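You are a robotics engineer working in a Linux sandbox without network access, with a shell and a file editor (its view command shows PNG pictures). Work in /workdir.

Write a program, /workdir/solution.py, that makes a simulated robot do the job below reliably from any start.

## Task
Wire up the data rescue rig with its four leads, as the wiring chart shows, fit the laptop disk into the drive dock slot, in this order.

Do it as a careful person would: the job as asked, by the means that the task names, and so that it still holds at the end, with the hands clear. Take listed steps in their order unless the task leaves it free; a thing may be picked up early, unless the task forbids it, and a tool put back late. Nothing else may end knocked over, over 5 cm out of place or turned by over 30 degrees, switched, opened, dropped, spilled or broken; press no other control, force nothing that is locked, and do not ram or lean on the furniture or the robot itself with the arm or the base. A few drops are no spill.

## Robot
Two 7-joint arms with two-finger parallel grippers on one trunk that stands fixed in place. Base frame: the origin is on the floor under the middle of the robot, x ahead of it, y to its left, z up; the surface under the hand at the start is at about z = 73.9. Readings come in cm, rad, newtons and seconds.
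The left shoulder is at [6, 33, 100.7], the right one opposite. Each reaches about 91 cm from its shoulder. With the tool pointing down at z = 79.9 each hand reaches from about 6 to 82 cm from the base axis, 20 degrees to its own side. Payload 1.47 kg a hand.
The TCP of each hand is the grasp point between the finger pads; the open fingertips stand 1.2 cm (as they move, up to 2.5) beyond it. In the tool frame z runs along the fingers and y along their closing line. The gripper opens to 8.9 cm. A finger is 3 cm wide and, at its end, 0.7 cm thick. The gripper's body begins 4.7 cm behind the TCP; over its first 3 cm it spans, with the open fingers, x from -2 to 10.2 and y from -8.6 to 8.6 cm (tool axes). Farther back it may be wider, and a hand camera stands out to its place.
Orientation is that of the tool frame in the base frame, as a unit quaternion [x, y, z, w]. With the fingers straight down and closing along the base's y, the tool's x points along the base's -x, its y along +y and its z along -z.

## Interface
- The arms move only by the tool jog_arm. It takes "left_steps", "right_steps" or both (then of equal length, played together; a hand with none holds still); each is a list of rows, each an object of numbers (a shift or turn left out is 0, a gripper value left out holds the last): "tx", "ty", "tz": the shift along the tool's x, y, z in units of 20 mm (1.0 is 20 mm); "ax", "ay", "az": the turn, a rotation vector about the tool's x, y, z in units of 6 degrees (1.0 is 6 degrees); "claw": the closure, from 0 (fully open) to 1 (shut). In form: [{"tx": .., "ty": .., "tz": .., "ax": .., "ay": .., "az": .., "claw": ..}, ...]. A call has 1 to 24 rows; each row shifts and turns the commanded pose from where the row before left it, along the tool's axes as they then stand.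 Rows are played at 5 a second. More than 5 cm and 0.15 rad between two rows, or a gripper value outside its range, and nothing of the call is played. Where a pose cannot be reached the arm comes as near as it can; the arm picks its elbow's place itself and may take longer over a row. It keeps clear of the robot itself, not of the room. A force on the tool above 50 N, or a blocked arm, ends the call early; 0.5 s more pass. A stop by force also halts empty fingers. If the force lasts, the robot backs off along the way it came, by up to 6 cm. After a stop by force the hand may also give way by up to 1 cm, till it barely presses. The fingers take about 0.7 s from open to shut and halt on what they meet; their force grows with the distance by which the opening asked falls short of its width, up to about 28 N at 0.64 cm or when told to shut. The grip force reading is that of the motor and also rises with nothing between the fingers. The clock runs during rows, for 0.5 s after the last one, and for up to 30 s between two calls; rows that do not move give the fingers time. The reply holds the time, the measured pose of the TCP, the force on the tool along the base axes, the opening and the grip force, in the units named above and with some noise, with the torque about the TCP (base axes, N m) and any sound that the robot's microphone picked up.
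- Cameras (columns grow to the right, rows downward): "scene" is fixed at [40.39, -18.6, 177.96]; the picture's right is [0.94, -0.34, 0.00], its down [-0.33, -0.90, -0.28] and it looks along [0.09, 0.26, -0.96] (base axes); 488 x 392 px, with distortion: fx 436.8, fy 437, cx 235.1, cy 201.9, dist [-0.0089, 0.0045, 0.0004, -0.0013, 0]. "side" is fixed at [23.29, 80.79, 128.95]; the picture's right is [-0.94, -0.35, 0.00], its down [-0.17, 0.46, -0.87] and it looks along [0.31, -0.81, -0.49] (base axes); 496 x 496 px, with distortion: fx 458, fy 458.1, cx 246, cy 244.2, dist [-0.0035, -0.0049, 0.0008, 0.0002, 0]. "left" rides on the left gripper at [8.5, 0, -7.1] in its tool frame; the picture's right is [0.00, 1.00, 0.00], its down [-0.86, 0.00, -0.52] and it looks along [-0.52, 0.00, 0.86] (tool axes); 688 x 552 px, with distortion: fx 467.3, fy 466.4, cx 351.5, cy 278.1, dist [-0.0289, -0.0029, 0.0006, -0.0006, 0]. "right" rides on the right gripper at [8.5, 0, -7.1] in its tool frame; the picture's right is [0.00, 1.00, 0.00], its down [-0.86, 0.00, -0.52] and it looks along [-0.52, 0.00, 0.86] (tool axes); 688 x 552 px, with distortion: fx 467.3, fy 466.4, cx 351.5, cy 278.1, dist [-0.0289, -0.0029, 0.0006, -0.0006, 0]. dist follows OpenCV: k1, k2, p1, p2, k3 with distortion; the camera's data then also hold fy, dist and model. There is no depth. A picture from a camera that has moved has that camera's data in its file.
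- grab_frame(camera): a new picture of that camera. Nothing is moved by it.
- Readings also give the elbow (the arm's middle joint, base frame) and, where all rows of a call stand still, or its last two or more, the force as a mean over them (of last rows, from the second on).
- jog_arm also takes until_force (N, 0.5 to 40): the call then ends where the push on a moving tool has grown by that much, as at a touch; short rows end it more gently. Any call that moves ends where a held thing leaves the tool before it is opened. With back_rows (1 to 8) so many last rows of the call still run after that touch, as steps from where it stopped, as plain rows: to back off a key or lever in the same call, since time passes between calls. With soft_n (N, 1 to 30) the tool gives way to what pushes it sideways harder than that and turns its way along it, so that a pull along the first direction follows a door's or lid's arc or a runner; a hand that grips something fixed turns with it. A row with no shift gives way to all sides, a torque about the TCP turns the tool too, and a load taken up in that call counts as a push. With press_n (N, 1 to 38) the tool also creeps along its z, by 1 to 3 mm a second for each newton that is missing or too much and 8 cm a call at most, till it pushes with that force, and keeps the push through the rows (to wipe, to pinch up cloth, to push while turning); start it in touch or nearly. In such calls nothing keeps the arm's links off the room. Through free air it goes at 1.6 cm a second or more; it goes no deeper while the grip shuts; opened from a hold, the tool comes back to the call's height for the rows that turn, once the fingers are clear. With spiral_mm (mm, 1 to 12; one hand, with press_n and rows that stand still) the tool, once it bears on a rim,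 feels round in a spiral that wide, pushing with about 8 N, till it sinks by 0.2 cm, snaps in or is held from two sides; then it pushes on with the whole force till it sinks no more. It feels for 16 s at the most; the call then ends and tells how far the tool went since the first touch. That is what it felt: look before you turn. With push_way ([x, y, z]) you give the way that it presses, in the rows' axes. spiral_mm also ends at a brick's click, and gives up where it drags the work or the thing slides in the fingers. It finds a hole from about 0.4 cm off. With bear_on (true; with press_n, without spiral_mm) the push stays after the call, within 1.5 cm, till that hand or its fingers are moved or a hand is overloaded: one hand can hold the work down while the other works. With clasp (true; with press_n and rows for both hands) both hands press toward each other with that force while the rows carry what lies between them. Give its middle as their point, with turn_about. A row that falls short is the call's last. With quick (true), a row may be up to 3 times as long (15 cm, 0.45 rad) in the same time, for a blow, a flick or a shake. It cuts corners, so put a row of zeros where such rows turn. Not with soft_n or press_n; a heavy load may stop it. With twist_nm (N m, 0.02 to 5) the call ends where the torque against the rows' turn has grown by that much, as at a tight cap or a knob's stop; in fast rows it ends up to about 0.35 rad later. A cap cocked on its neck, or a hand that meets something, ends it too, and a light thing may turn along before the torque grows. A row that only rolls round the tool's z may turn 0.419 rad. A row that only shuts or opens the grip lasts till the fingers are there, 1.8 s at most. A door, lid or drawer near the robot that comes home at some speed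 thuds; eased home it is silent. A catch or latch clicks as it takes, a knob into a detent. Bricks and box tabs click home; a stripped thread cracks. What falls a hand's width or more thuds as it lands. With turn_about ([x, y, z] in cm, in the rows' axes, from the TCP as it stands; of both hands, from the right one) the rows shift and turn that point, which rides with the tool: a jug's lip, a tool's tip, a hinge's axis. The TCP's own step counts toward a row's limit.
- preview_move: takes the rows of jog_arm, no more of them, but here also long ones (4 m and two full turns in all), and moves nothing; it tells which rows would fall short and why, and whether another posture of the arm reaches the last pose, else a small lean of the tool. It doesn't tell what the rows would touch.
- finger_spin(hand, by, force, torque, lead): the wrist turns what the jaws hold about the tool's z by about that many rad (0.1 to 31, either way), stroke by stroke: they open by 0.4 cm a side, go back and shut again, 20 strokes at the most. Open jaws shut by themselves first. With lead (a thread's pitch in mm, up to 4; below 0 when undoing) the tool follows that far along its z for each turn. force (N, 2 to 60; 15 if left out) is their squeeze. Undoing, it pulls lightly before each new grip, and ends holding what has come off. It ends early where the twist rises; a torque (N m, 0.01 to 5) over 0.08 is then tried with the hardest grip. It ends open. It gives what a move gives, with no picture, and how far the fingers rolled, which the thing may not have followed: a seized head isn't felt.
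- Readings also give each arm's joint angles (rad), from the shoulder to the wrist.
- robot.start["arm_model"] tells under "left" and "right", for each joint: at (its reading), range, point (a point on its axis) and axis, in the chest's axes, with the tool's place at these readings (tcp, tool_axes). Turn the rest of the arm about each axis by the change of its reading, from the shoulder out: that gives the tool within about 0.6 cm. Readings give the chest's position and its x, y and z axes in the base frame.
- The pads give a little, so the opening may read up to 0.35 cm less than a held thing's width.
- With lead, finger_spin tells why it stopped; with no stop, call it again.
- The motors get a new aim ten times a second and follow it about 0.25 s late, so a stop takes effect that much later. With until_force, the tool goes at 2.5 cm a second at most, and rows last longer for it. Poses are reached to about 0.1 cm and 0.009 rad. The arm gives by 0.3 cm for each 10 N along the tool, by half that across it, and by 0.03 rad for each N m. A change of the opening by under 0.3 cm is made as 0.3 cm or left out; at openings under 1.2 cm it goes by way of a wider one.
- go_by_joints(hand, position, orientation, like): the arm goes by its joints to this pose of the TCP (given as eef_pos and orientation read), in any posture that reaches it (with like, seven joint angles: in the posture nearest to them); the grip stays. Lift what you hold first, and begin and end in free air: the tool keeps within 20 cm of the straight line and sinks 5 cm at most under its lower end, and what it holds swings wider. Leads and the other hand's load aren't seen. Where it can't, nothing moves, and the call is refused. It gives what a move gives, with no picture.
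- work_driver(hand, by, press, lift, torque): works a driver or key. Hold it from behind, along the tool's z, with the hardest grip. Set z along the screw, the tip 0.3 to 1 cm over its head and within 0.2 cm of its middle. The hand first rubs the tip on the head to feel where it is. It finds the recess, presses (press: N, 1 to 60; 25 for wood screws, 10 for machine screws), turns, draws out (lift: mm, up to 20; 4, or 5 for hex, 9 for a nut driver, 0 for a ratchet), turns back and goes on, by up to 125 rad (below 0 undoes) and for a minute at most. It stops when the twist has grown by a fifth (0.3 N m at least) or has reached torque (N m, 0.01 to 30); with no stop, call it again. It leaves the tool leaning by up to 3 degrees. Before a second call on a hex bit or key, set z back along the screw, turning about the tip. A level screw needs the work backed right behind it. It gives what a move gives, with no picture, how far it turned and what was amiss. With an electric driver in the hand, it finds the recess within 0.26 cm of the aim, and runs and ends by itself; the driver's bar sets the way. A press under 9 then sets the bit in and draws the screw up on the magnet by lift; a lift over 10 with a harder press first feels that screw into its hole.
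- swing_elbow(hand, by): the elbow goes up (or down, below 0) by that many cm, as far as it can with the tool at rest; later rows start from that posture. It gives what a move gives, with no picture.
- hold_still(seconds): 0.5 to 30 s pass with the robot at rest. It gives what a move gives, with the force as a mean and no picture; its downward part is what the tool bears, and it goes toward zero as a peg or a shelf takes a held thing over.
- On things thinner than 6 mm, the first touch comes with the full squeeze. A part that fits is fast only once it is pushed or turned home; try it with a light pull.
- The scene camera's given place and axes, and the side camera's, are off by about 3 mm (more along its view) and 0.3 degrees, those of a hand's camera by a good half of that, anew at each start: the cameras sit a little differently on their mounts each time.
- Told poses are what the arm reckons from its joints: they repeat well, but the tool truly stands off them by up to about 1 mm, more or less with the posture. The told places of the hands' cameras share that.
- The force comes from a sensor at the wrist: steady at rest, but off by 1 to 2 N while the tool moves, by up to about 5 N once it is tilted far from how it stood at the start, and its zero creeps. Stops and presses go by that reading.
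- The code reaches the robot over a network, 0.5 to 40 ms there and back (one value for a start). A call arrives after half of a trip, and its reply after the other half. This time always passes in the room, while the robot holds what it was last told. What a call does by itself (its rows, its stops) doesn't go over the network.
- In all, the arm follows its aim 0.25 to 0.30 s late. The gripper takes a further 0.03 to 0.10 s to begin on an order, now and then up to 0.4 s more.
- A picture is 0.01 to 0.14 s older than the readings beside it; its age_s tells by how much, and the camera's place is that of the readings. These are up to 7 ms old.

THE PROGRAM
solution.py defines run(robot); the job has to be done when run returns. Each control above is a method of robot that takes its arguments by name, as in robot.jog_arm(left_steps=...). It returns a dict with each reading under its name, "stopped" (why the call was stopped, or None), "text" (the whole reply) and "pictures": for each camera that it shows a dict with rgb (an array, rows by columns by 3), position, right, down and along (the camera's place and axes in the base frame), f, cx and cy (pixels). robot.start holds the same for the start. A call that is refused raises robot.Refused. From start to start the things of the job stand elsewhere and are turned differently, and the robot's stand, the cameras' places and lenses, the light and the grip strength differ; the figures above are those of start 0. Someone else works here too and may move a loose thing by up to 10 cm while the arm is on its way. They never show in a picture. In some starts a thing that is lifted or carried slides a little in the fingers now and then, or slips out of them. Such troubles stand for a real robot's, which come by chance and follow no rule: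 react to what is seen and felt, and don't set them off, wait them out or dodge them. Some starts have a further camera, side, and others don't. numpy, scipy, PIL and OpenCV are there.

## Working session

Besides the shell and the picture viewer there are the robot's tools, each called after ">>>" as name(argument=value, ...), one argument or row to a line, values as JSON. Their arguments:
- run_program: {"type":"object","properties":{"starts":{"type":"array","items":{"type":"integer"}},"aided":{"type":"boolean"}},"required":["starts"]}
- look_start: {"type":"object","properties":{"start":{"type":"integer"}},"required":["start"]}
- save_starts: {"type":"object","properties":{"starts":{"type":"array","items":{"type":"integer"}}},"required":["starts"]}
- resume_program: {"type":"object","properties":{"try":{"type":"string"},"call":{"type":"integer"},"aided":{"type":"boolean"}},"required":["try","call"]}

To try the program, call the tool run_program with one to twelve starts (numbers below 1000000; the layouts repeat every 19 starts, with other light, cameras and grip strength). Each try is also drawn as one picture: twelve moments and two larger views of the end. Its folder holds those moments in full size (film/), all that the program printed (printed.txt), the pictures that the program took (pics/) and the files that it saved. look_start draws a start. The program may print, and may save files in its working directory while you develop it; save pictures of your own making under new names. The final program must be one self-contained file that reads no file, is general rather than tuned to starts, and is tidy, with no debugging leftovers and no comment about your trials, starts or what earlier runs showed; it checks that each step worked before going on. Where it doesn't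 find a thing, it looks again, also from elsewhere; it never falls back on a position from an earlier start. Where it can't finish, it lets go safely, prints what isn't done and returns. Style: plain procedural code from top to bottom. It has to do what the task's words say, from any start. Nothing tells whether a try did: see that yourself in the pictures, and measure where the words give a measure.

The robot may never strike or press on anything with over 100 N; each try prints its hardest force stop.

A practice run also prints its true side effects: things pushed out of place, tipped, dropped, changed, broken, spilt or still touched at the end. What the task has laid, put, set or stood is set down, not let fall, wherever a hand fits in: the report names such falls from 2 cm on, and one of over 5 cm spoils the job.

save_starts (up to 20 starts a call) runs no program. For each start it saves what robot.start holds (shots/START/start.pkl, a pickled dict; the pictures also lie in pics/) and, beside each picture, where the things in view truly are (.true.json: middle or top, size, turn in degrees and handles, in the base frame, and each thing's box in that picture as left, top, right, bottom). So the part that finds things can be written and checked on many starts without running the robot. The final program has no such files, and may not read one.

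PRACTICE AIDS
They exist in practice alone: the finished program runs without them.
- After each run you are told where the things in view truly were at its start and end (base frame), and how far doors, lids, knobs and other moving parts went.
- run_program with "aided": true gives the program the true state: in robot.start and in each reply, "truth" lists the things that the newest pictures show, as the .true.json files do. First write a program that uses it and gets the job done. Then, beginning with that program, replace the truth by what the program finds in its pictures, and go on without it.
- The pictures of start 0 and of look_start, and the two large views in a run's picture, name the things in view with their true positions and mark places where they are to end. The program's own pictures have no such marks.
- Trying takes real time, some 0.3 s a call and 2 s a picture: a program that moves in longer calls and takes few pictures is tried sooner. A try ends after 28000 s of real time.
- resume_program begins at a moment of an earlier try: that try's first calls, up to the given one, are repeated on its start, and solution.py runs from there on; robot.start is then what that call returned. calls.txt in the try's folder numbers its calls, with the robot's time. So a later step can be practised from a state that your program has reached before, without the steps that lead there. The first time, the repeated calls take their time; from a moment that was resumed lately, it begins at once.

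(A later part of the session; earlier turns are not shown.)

View /workdir/v/a.png

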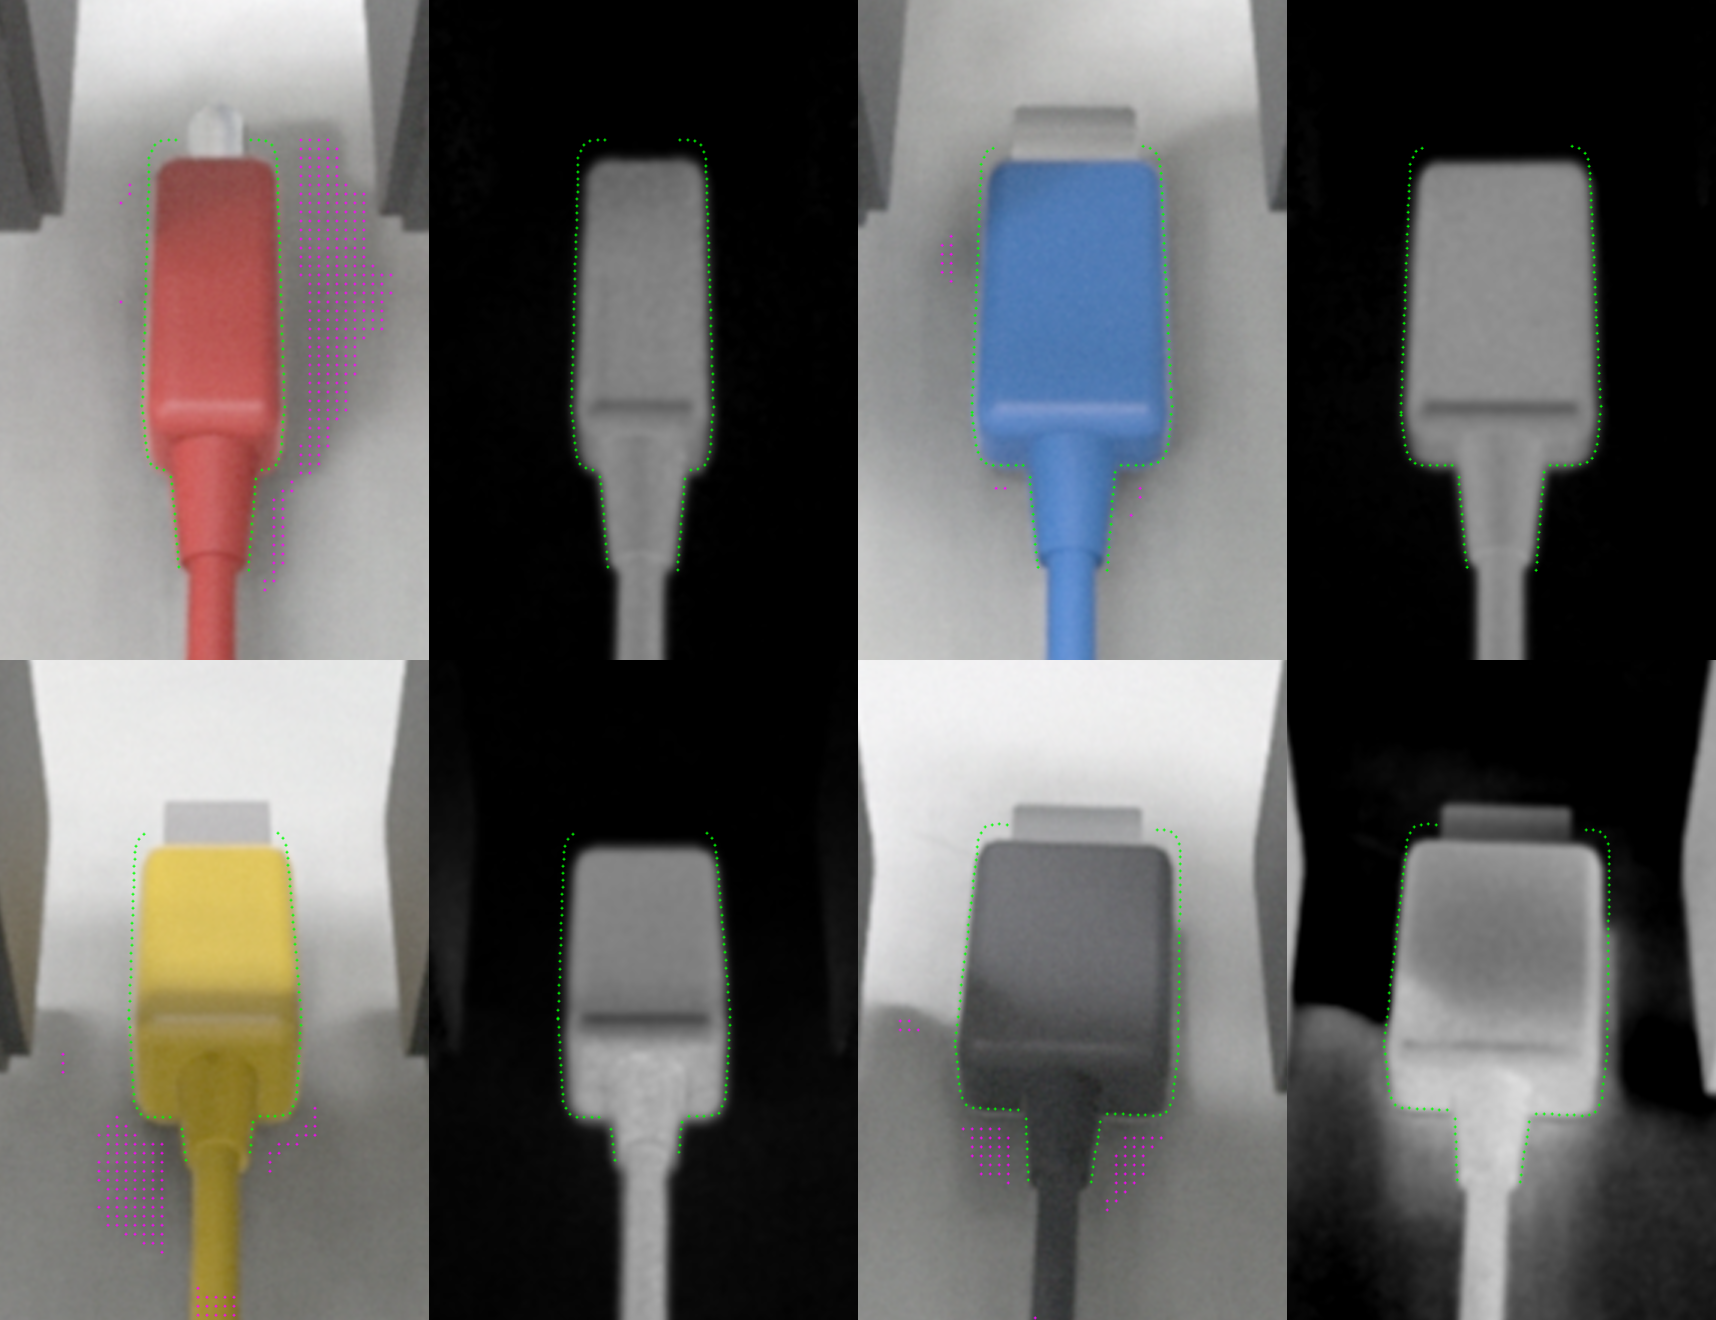

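```bash
cd /workdir && ls && wc -l src/*.py && cat src/p0_facts.py src/p1_vision.py
```

```text
ba.pkl
ba.py
build.py
dev.py
kin.py
lib0.py
lib1.py
mock.py
mont.py
pics
planes.pkl
pr.sh
rp.py
runs
shots
show.py
sol.py
solution.py
src
start0
sweep.py
t1.py
t_arm.py
t_disk.py
t_disk2.py
t_lay.py
t_mount.py
t_mount2.py
t_plugs.py
t_print.py
v
  182 src/p0_facts.py
  296 src/p1_vision.py
  188 src/p2_find.py
  279 src/p3_arms.py
  128 src/p4_survey.py
  176 src/p5_plan.py
  205 src/p6_leads.py
   63 src/p7_disk.py
 1517 total
"""Wire up the data rescue rig with its four leads, then fit the laptop disk into the dock.

Lengths are in cm, forces in N, and poses are 4 x 4 matrices in the base frame.
A device's frame lies on the table under the middle of its front, x pointing into it.
A plug's frame lies in the middle of its shoulder, x along the metal tip.
The disk's frame lies in the middle of its contact edge, z up, the label facing -x.
"""
from collections import Counter
from functools import lru_cache
from itertools import product
from types import SimpleNamespace

import cv2
import numpy as np
from PIL import Image, ImageDraw, ImageFont
from scipy.ndimage import map_coordinates
from scipy.spatial.transform import Rotation

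# ----------------------------------------------------------------------------------------
# The things of the job
# ----------------------------------------------------------------------------------------

# The wiring chart: each lead and the two sockets that it joins.
CHART = {
    "red": (("POWER UNIT", "12 V OUT"), ("DRIVE DOCK", "12 V IN")),
    "blue": (("DRIVE DOCK", "DATA"), ("RESCUE COMPUTER", "SOURCE")),
    "yellow": (("RESCUE COMPUTER", "NETWORK"), ("BACKUP SERVER", "NETWORK")),
    "black": (("RESCUE COMPUTER", "VIDEO"), ("SMALL MONITOR", "VIDEO")),
}

# A plug's body (width, thickness), the length of its tip, and its socket's rim (width, height).
PLUGS = {
    "red": SimpleNamespace(width=1.2, thick=1.2, tip=1.0, rim=(0.72, 0.72)),
    "blue": SimpleNamespace(width=1.7, thick=1.0, tip=0.9, rim=(1.41, 0.66)),
    "yellow": SimpleNamespace(width=1.6, thick=1.4, tip=1.3, rim=(1.38, 1.01)),
    "black": SimpleNamespace(width=2.1, thick=1.1, tip=0.9, rim=(1.61, 0.66)),
}
BODY_LENGTH = 3.0
RELIEF_LENGTH = 1.2
SOCKET_HEIGHT = 4.5

# For a device: how far to the right of the dock to look for it first, its case (depth, width,
# height) and the size of its printed name. For each of its sockets: its place to the right of
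# the middle, its kind of plug and the size of its printed label.
DEVICES = {
    "POWER UNIT": SimpleNamespace(right=-14, case=(10.5, 9.8, 7.5), name=(7.86, 0.84), sockets={
        "12 V OUT": (0.0, "red", (4.22, 0.67))}),
    "DRIVE DOCK": SimpleNamespace(right=0, case=(8.5, 11.8, 7.5), name=(7.68, 0.84), sockets={
        "12 V IN": (-2.8, "red", (3.18, 0.67)),
        "DATA": (2.8, "blue", (2.52, 0.67))}),
    "RESCUE COMPUTER": SimpleNamespace(right=21, case=(14.5, 21.6, 8.1), name=(12.46, 0.84), sockets={
        "SOURCE": (-7.8, "blue", (4.04, 0.67)),
        "KEYBOARD": (-2.6, "blue", (4.44, 0.56)),
        "VIDEO": (2.6, "black", (2.96, 0.67)),
        "NETWORK": (7.8, "yellow", (4.42, 0.62))}),
    "BACKUP SERVER": SimpleNamespace(right=40, case=(15.0, 9.8, 10.2), name=(8.12, 0.68), sockets={
        "NETWORK": (0.0, "yellow", (4.42, 0.62))}),
    "SMALL MONITOR": SimpleNamespace(right=55, case=(10.5, 12.8, 7.5), name=(10.44, 0.84), sockets={
        "VIDEO": (0.0, "black", (2.96, 0.67))}),
}
NAME_HEIGHT = 1.36
LABEL_HEIGHT = 6.27
SCREEN = ((7.0, 10.0), (-16.5, 6.5), (7.0, 23.5))

# The disk (thickness, width, height), its label's lines (text, height, size), and the floor
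# of the dock's slot in the dock's frame.
DISK = (0.95, 7.0, 10.0)
DISK_LABEL = (("Skerrytek", 8.14, (4.41, 0.88)), ("500 GB", 6.92, (4.2, 0.95)),
              ("Ticket 44", 5.69, (4.9, 0.96)), ("Copy all files", 4.46, (4.87, 0.87)))
DISK_BOX = ((-0.5, 0.5), (-3.5, 3.5), (0.0, 10.0))
STAND = (((-3.0, 3.0), (-4.8, 4.8), (-0.7, -0.2)), ((-1.6, 1.6), (-4.5, 4.5), (-0.7, 2.1)))
SLOT_FLOOR = (5.4, 0.0, 4.4)

FULL_OPENING = 8.9
UP = np.array([0.0, 0.0, 1.0])

# What is known of the robot and the room; run() fills it in.
job = SimpleNamespace()


class Trouble(Exception):
    """A step did not work out."""


# ----------------------------------------------------------------------------------------
# Geometry
# ----------------------------------------------------------------------------------------

def turn_matrix(vector):
    return cv2.Rodrigues(np.asarray(vector, float))[0]


def turn_vector(matrix):
    return Rotation.from_matrix(matrix[:3, :3]).as_rotvec()


def frame(place=(0, 0, 0), yaw=0.0, pitch=0.0, roll=0.0):
    """The pose at a place, turned by yaw, pitch and roll in degrees."""
    pose = np.eye(4)
    pose[:3, :3] = Rotation.from_euler("ZYX", [yaw, pitch, roll], degrees=True).as_matrix()
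    pose[:3, 3] = place
    return pose


def inverse(pose):
    return np.linalg.inv(pose)


def place_of(pose):
    return pose[:3, 3].copy()


def yaw_of(pose):
    return np.degrees(np.arctan2(pose[1, 0], pose[0, 0]))


def wrapped(degrees):
    return (degrees + 180) % 360 - 180


def shifted(pose, by):
    """The pose moved by a vector of the base frame."""
    pose = pose.copy()
    pose[:3, 3] += by
    return pose


def nudged(pose, change):
    """The pose moved by a shift and a turn vector in its own axes."""
    step = np.eye(4)
    step[:3, 3] = change[:3]
    step[:3, :3] = turn_matrix(change[3:])
    return pose @ step


def difference(pose, other):
    """The change that nudges one pose into the other."""
    step = inverse(pose) @ other
    return np.r_[step[:3, 3], turn_vector(step)]


def distance(pose, other):
    return np.linalg.norm(pose[:3, 3] - other[:3, 3])


def placed(pose, points):
    return np.asarray(points, float) @ pose[:3, :3].T + pose[:3, 3]


def corners(xs, ys, zs):
    return np.array([(x, y, z) for x in xs for y in ys for z in zs], float)


def improve(change, residuals, slack, outlier=np.inf):
    """One robust Gauss-Newton step on a pose change whose parts have the spreads slack."""
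    slack = np.asarray(slack, float)
    free = np.flatnonzero(slack)
    now = residuals(change)
    steps = np.diag([0.02] * 3 + [0.004] * 3)[free]
    slopes = np.array([(residuals(change + step) - now) / step.sum() for step in steps])
    weighted = slopes / (1 + (now / outlier) ** 2)
    change = change.copy()
    change[free] -= np.linalg.solve(weighted @ slopes.T + np.diag(slack[free] ** -2.0),
                                    weighted @ now + change[free] / slack[free] ** 2)
    return change


def finger_reach(opening):
    """How far the fingertips stand beyond the TCP; the fingers swing on links of 5.5 cm."""
    return np.sqrt(5.5 ** 2 - (opening / 2 - 0.9) ** 2) - 3.02


def finger_blocks(opening):
    """Boxes (x, y and z ranges in the tool frame) round both fingers and their links."""
    end, inner = finger_reach(opening), opening / 2
    return [((-half, half), (side * inner, side * (inner + thick)), (end - far, end - near))
            for half, thick, near, far in ((1.6, 0.65, 0.0, 2.0), (0.8, 1.3, 0.45, 3.8),
                                           (1.7, 0.8, 1.6, 3.8), (1.9, 2.9, 3.6, 6.0),
                                           (1.9, 4.4, 5.0, 9.0))
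            for side in (-1, 1)]


# ----------------------------------------------------------------------------------------
# Pictures
# ----------------------------------------------------------------------------------------

def make_view(picture, mount=None):
    """An undistorted picture with its camera; mount corrects the camera's told pose."""
    lens = np.array([[picture["f"], 0, picture["cx"]],
                     [0, picture.get("fy", picture["f"]), picture["cy"]], [0, 0, 1]])
    rgb = np.asarray(picture["rgb"], np.float32)
    maps = cv2.initUndistortRectifyMap(lens, np.asarray(picture.get("dist", np.zeros(5)), float),
                                       None, lens, rgb.shape[1::-1], cv2.CV_32FC1)
    rgb = cv2.remap(rgb, *maps, cv2.INTER_CUBIC, borderMode=cv2.BORDER_REPLICATE).clip(0)
    pose = np.eye(4)
    pose[:3] = np.transpose([picture[key] for key in ("right", "down", "along", "position")])
    some = rgb[::4, ::4].reshape(-1, 3)
    plain = some[some.min(1) > 0.6 * some.max(1)]
    rgb /= np.median(plain[plain.sum(1) >= np.percentile(plain.sum(1), 60)], axis=0)
    return SimpleNamespace(rgb=rgb, grey=rgb.mean(2), lens=lens,
                           pose=pose if mount is None else pose @ mount,
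                           open=np.ones(rgb.shape[:2], np.uint8))


def project(view, points):
    seen = placed(inverse(view.pose), points) @ view.lens.T
    return seen[..., :2] / np.maximum(seen[..., 2:], 0.5)


def blank_out(view, mask, points, rim=3):
    """Clear the part of a mask that the convex solid with these corners covers."""
    depth = placed(inverse(view.pose), points)[:, 2] - 1
    before, behind = np.flatnonzero(depth > 0), np.flatnonzero(depth <= 0)
    cuts = [(points[one] * depth[other] - points[other] * depth[one]) / (depth[other] - depth[one])
            for one in before for other in behind]
    if len(before):
        pixels = project(view, list(points[before]) + cuts)
        hull = cv2.convexHull(np.round(pixels).astype(np.int32))
        cv2.fillConvexPoly(mask, hull, 0)
        cv2.polylines(mask, [hull], True, 0, 2 * rim)


def flatten(view, layer, origin, across, down, shape):
    """Resample a layer of a view onto a plane whose pixel steps are across and down."""
    plane = np.transpose([np.r_[across, 0], np.r_[down, 0], np.r_[origin, 1]])
    warp = view.lens @ (inverse(view.pose) @ plane)[:3]
    flat = cv2.warpPerspective(layer, warp, shape[::-1],
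                               flags=cv2.INTER_LINEAR | cv2.WARP_INVERSE_MAP)
    rows, columns = np.ogrid[:shape[0], :shape[1]]
    flat[warp[2, 0] * columns + warp[2, 1] * rows + warp[2, 2] < 1] = 0
    return flat


def blur(layer, width):
    return cv2.GaussianBlur(layer, (0, 0), width)


def disc(width):
    size = int(width) | 1
    return cv2.getStructuringElement(cv2.MORPH_ELLIPSE, (size, size))


# ----------------------------------------------------------------------------------------
# Finding things by their print
# ----------------------------------------------------------------------------------------

PRINT_STEP = 0.05


@lru_cache(None)
def lettering(text):
    """A line of text as white on black, cut to its ink."""
    font = ImageFont.load_default(96)
    sheet = Image.new("L", (110 * len(text), 160))
    ImageDraw.Draw(sheet).text((10, 10), text, fill=255, font=font, stroke_width=2)
    return np.asarray(sheet.crop(sheet.getbbox()), np.float32) / 255


def draw_print(width, bottom, top, lines, sockets=(), depth=0.0):
    """The expected look of a face: lines (text, right, up, size, ink), sockets (right, kind, hole)."""
    fine = PRINT_STEP / 5
    shape = round((top - bottom) / PRINT_STEP), round(width / PRINT_STEP)
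    sheet = np.zeros((5 * shape[0], 5 * shape[1]), np.float32)
    for text, right, up, size, ink in lines:
        word = cv2.resize(lettering(text), (round(size[0] / fine), round(size[1] / fine)))
        row = round((top - up) / fine - word.shape[0] / 2)
        column = round((right + width / 2) / fine - word.shape[1] / 2)
        sheet[row:row + word.shape[0], column:column + word.shape[1]] += ink * word
    ups, rights = np.mgrid[:sheet.shape[0], :sheet.shape[1]] * fine + fine / 2
    for right, kind, hole in sockets:
        sideways, upward = np.abs(rights - width / 2 - right), np.abs(top - ups - SOCKET_HEIGHT)
        wide, high = PLUGS[kind].rim
        outside = (np.hypot(sideways, upward) - wide / 2 if kind == "red"
                   else np.maximum(sideways - wide / 2, upward - high / 2))
        sheet[outside < 0.03] = hole + 1
        sheet[outside < -0.03] = hole
    return SimpleNamespace(sheet=cv2.resize(sheet, shape[::-1], interpolation=cv2.INTER_AREA),
                           corner=(depth, (width - PRINT_STEP) / 2, top - PRINT_STEP / 2))


@lru_cache(None)
def device_print(name):
    device = DEVICES[name]
    ink = -1 if name == "POWER UNIT" else 1
    hole = {"POWER UNIT": -1.0, "BACKUP SERVER": -0.75}.get(name, -0.15)
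    lines = [(name, 0, NAME_HEIGHT, device.name, ink)]
    lines += [(text, right, LABEL_HEIGHT, size, ink)
              for text, (right, _, size) in device.sockets.items()]
    return draw_print(device.case[1] - 0.6, 0.5, 7.0, lines,
                      [(right, kind, hole) for right, kind, _ in device.sockets.values()])


def socket_print(socket):
    """The part of a device's print right round one socket (device, label)."""
    name, label = socket
    whole = device_print(name)
    depth, left, top = whole.corner
    row = round((top - SOCKET_HEIGHT - 1.0) / PRINT_STEP)
    column = round((left + DEVICES[name].sockets[label][0] - 1.4) / PRINT_STEP)
    return SimpleNamespace(sheet=whole.sheet[row:row + 40, column:column + 56],
                           corner=(depth, left - column * PRINT_STEP, top - row * PRINT_STEP))


@lru_cache(None)
def disk_print():
    lines = [(text, 0, up, size, -1) for text, up, size in DISK_LABEL]
    return draw_print(5.6, 3.2, 8.7, lines, depth=-DISK[0] / 2)


def face_picture(view, layer, pose, pattern, border=0, coarse=1):
    """A layer of a view, flattened onto a printed face and a border of so many pixels."""
    across, down = -pose[:3, 1] * PRINT_STEP, -pose[:3, 2] * PRINT_STEP
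    origin = placed(pose, pattern.corner) + (across + down) * ((coarse - 1) / 2 - border * coarse)
    shape = tuple(side // coarse + 2 * border for side in pattern.sheet.shape)
    return flatten(view, layer, origin, across * coarse, down * coarse, shape)


def detail(layer, seen, width):
    """The strokes of about that width in the seen part of a layer, at even contrast."""
    def smooth(values, by):
        return blur(values * seen, by) / (blur(seen, by) + 1e-3)
    strokes = (smooth(layer, width) - smooth(layer, 2.5 * width)) * seen
    power = smooth(strokes ** 2, 4 * width)
    return strokes / np.sqrt(power + 0.3 * (power * seen).sum() / (seen.sum() + 1) + 1e-9)


def search_print(view, pattern, guesses, reach):
    """The best match of a print within reach of any guessed pose, along that pose's face."""
    coarse = 2
    rows, columns = (side // coarse for side in pattern.sheet.shape)
    sheet = cv2.resize(pattern.sheet, (columns, rows), interpolation=cv2.INTER_AREA)
    wanted = detail(sheet, np.ones_like(sheet), 1.3)
    border = round(reach / PRINT_STEP / coarse)
    best = -1.0, guesses[0]
    for pose in guesses:
        seen = (face_picture(view, view.open * 255, pose, pattern, border, coarse) == 255)
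        found = detail(face_picture(view, view.grey, pose, pattern, border, coarse),
                       seen.astype(np.float32), 1.3)
        power = cv2.matchTemplate(found ** 2, np.ones_like(wanted), cv2.TM_CCORR)
        full = (wanted ** 2).sum()
        match = cv2.matchTemplate(found, wanted, cv2.TM_CCORR) / np.sqrt(
            full * np.maximum(power, 0.3 * full))
        _, score, _, (column, row) = cv2.minMaxLoc(match)
        if score > best[0]:
            offset = np.array([0, border - column, border - row]) * PRINT_STEP * coarse
            best = score, pose @ frame(offset)
    return best


def fit_print(views, pattern, guess, slack, widths=(3.0, 1.5)):
    """The pose at which a print matches the views best, and how well it does (0 to 1)."""
    change, score = np.zeros(6), 0.0
    for width in widths:
        parts = []
        for view in views:
            seen = face_picture(view, view.open * 255, nudged(guess, change), pattern) == 255
            seen = cv2.erode(seen.astype(np.float32), disc(5))
            wanted = detail(pattern.sheet, seen, width)
            if (wanted ** 2).sum() > 100:
                parts.append((view, seen, wanted))
        if not parts:
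            return guess, 0.0
        model = np.concatenate([wanted.ravel() for _, _, wanted in parts])

        def residuals(trial):
            pose = nudged(guess, trial)
            found = np.concatenate([
                detail(face_picture(view, view.grey, pose, pattern), seen, width).ravel()
                for view, seen, _ in parts])
            return (found * np.linalg.norm(model) / (np.linalg.norm(found) + 1e-9) - model) / 5

        for _ in range(12):
            before, change = change, improve(change, residuals, slack)
            if np.abs((change - before) * [1, 1, 1, 5, 5, 5]).max() < 0.003:
                break
        score = 1 - 12.5 * (residuals(change) ** 2).sum() / (model ** 2).sum()
    return nudged(guess, change), score


# ----------------------------------------------------------------------------------------
# Finding things by their outline
# ----------------------------------------------------------------------------------------

def outline(view, pose, parts, covers):
    """Points (own frame) along the outline of convex parts, with outward picture normals."""
    solids = list(parts) + list(covers)
    pixels = [project(view, placed(pose, solid)).astype(np.float32) for solid in solids]
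    rings = [cv2.convexHull(some, returnPoints=False).ravel() for some in pixels]
    points, normals = [], []
    for index, part in enumerate(parts):
        ring = np.r_[rings[index], rings[index][0]]
        sides = np.diff(pixels[index][ring], axis=0)
        lengths = np.linalg.norm(sides, axis=1) + 1e-6
        run = np.r_[0, np.cumsum(lengths)]
        stops = np.arange(0, run[-1], max(2.5, run[-1] / 200))
        side = np.searchsorted(run, stops, "right") - 1
        spots = np.transpose([np.interp(stops, run, axis) for axis in part[ring].T])
        bare = np.ones(len(spots), bool)
        for other in set(range(len(solids))) - {index}:
            hull = pixels[other][rings[other]]
            bare &= [cv2.pointPolygonTest(hull, tuple(pixel), True) < -1.5
                     for pixel in project(view, placed(pose, spots))]
        points.append(spots[bare])
        normals.append((sides[side, ::-1] * [1, -1] / lengths[side, None])[bare])
    return np.vstack(points), np.vstack(normals)


def nearest_edges(layer, pixels, normals, reach):
    """Along each normal: the offset of the strongest near fall of the layer, and its steepness."""
    offsets = np.arange(-reach - 1, reach + 1.1, 0.5)
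    line = pixels[:, None] + offsets[:, None] * normals[:, None]
    values = map_coordinates(layer, (line[..., 1], line[..., 0]), order=1, mode="nearest")
    fall = (values[:, :-4] - values[:, 4:]) / 2
    offsets = offsets[2:-2]
    peaks = (fall[:, 1:-1] >= fall[:, :-2]) & (fall[:, 1:-1] >= fall[:, 2:])
    merit = fall[:, 1:-1] * peaks * np.exp(-(offsets[1:-1] / reach) ** 2)
    best, rows = merit.argmax(1) + 1, np.arange(len(pixels))
    before, top, after = (fall[rows, best + shift] for shift in (-1, 0, 1))
    fine = 0.25 * (before - after) / np.minimum(before - 2 * top + after, -1e-6)
    return offsets[best] + fine.clip(-0.25, 0.25), top * (merit.max(1) > 0)


def fit_outline(sights, parts, covers, guess, slack, reaches=(12, 8, 5, 3, 3), faint=0.012):
    """Fit a solid's pose to sights (view, layer, mask), in whose layers the solid is bright.

    Gives the pose, and the share of its visible outline that lies on an edge.
    """
    change, share = np.zeros(6), 0.0
    for reach in reaches:
        pose, matches, visible = nudged(guess, change), [], 0
        for view, layer, mask in sights:
            points, normals = outline(view, pose, parts, covers)
            pixels = project(view, placed(pose, points))
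            seen = map_coordinates(mask, pixels.T[::-1], order=0) > 0
            offsets, steep = nearest_edges(layer, pixels, normals, reach)
            good = seen & (steep > faint)
            visible += seen.sum()
            matches.append((view, points[good], normals[good],
                            ((pixels * normals).sum(1) + offsets)[good]))
        if sum(len(match[1]) for match in matches) < 12:
            return guess, 0.0

        def residuals(trial):
            return np.concatenate([
                (project(view, placed(nudged(guess, trial), points)) * normals).sum(1) - goals
                for view, points, normals, goals in matches]) / 2

        for _ in range(3):
            change = improve(change, residuals, slack, outlier=reach / 7)
        share = (np.abs(residuals(change)) < 0.75).sum() / max(visible, 30)
    return nudged(guess, change), share


def finger_plates(opening):
    """The rubber pad and the plate of both fingers, with round corners, in the tool frame."""
    arc = np.linspace(0, np.pi / 2, 7)
    plates = []
    for half, short, faces in ((1.5, 0.1, (0.0, 0.2)), (1.6, 0.0, (0.15, 0.64))):
        end = finger_reach(opening) - short
        edge = [(sign * (half - 0.4 + 0.4 * np.cos(angle)), end - 0.4 + 0.4 * np.sin(angle))
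                for angle in arc for sign in (-1, 1)] + [(-half, end - 3.6), (half, end - 3.6)]
        plates += [np.array([(x, side * (opening / 2 + out), z) for x, z in edge for out in faces])
                   for side in (-1, 1)]
    return plates


def camera_mount(view, tool, opening):
    """The correction of a hand camera's told pose that puts the fingertips where it sees them."""
    covers = [corners(*block) for block in finger_blocks(opening)[4:]]
    to_camera = inverse(view.pose) @ tool
    plates, covers = ([placed(to_camera, solid) for solid in solids]
                      for solids in (finger_plates(opening), covers))
    pose, share = fit_outline([(view, blur(-view.grey, 0.8), np.ones_like(view.open))], plates,
                              covers, view.pose, [0.3, 0.3, 0.4, 0.002, 0.002, 0.005],
                              reaches=(22, 14, 8, 5, 3, 3), faint=0.04)
    return inverse(pose) @ view.pose, share
```

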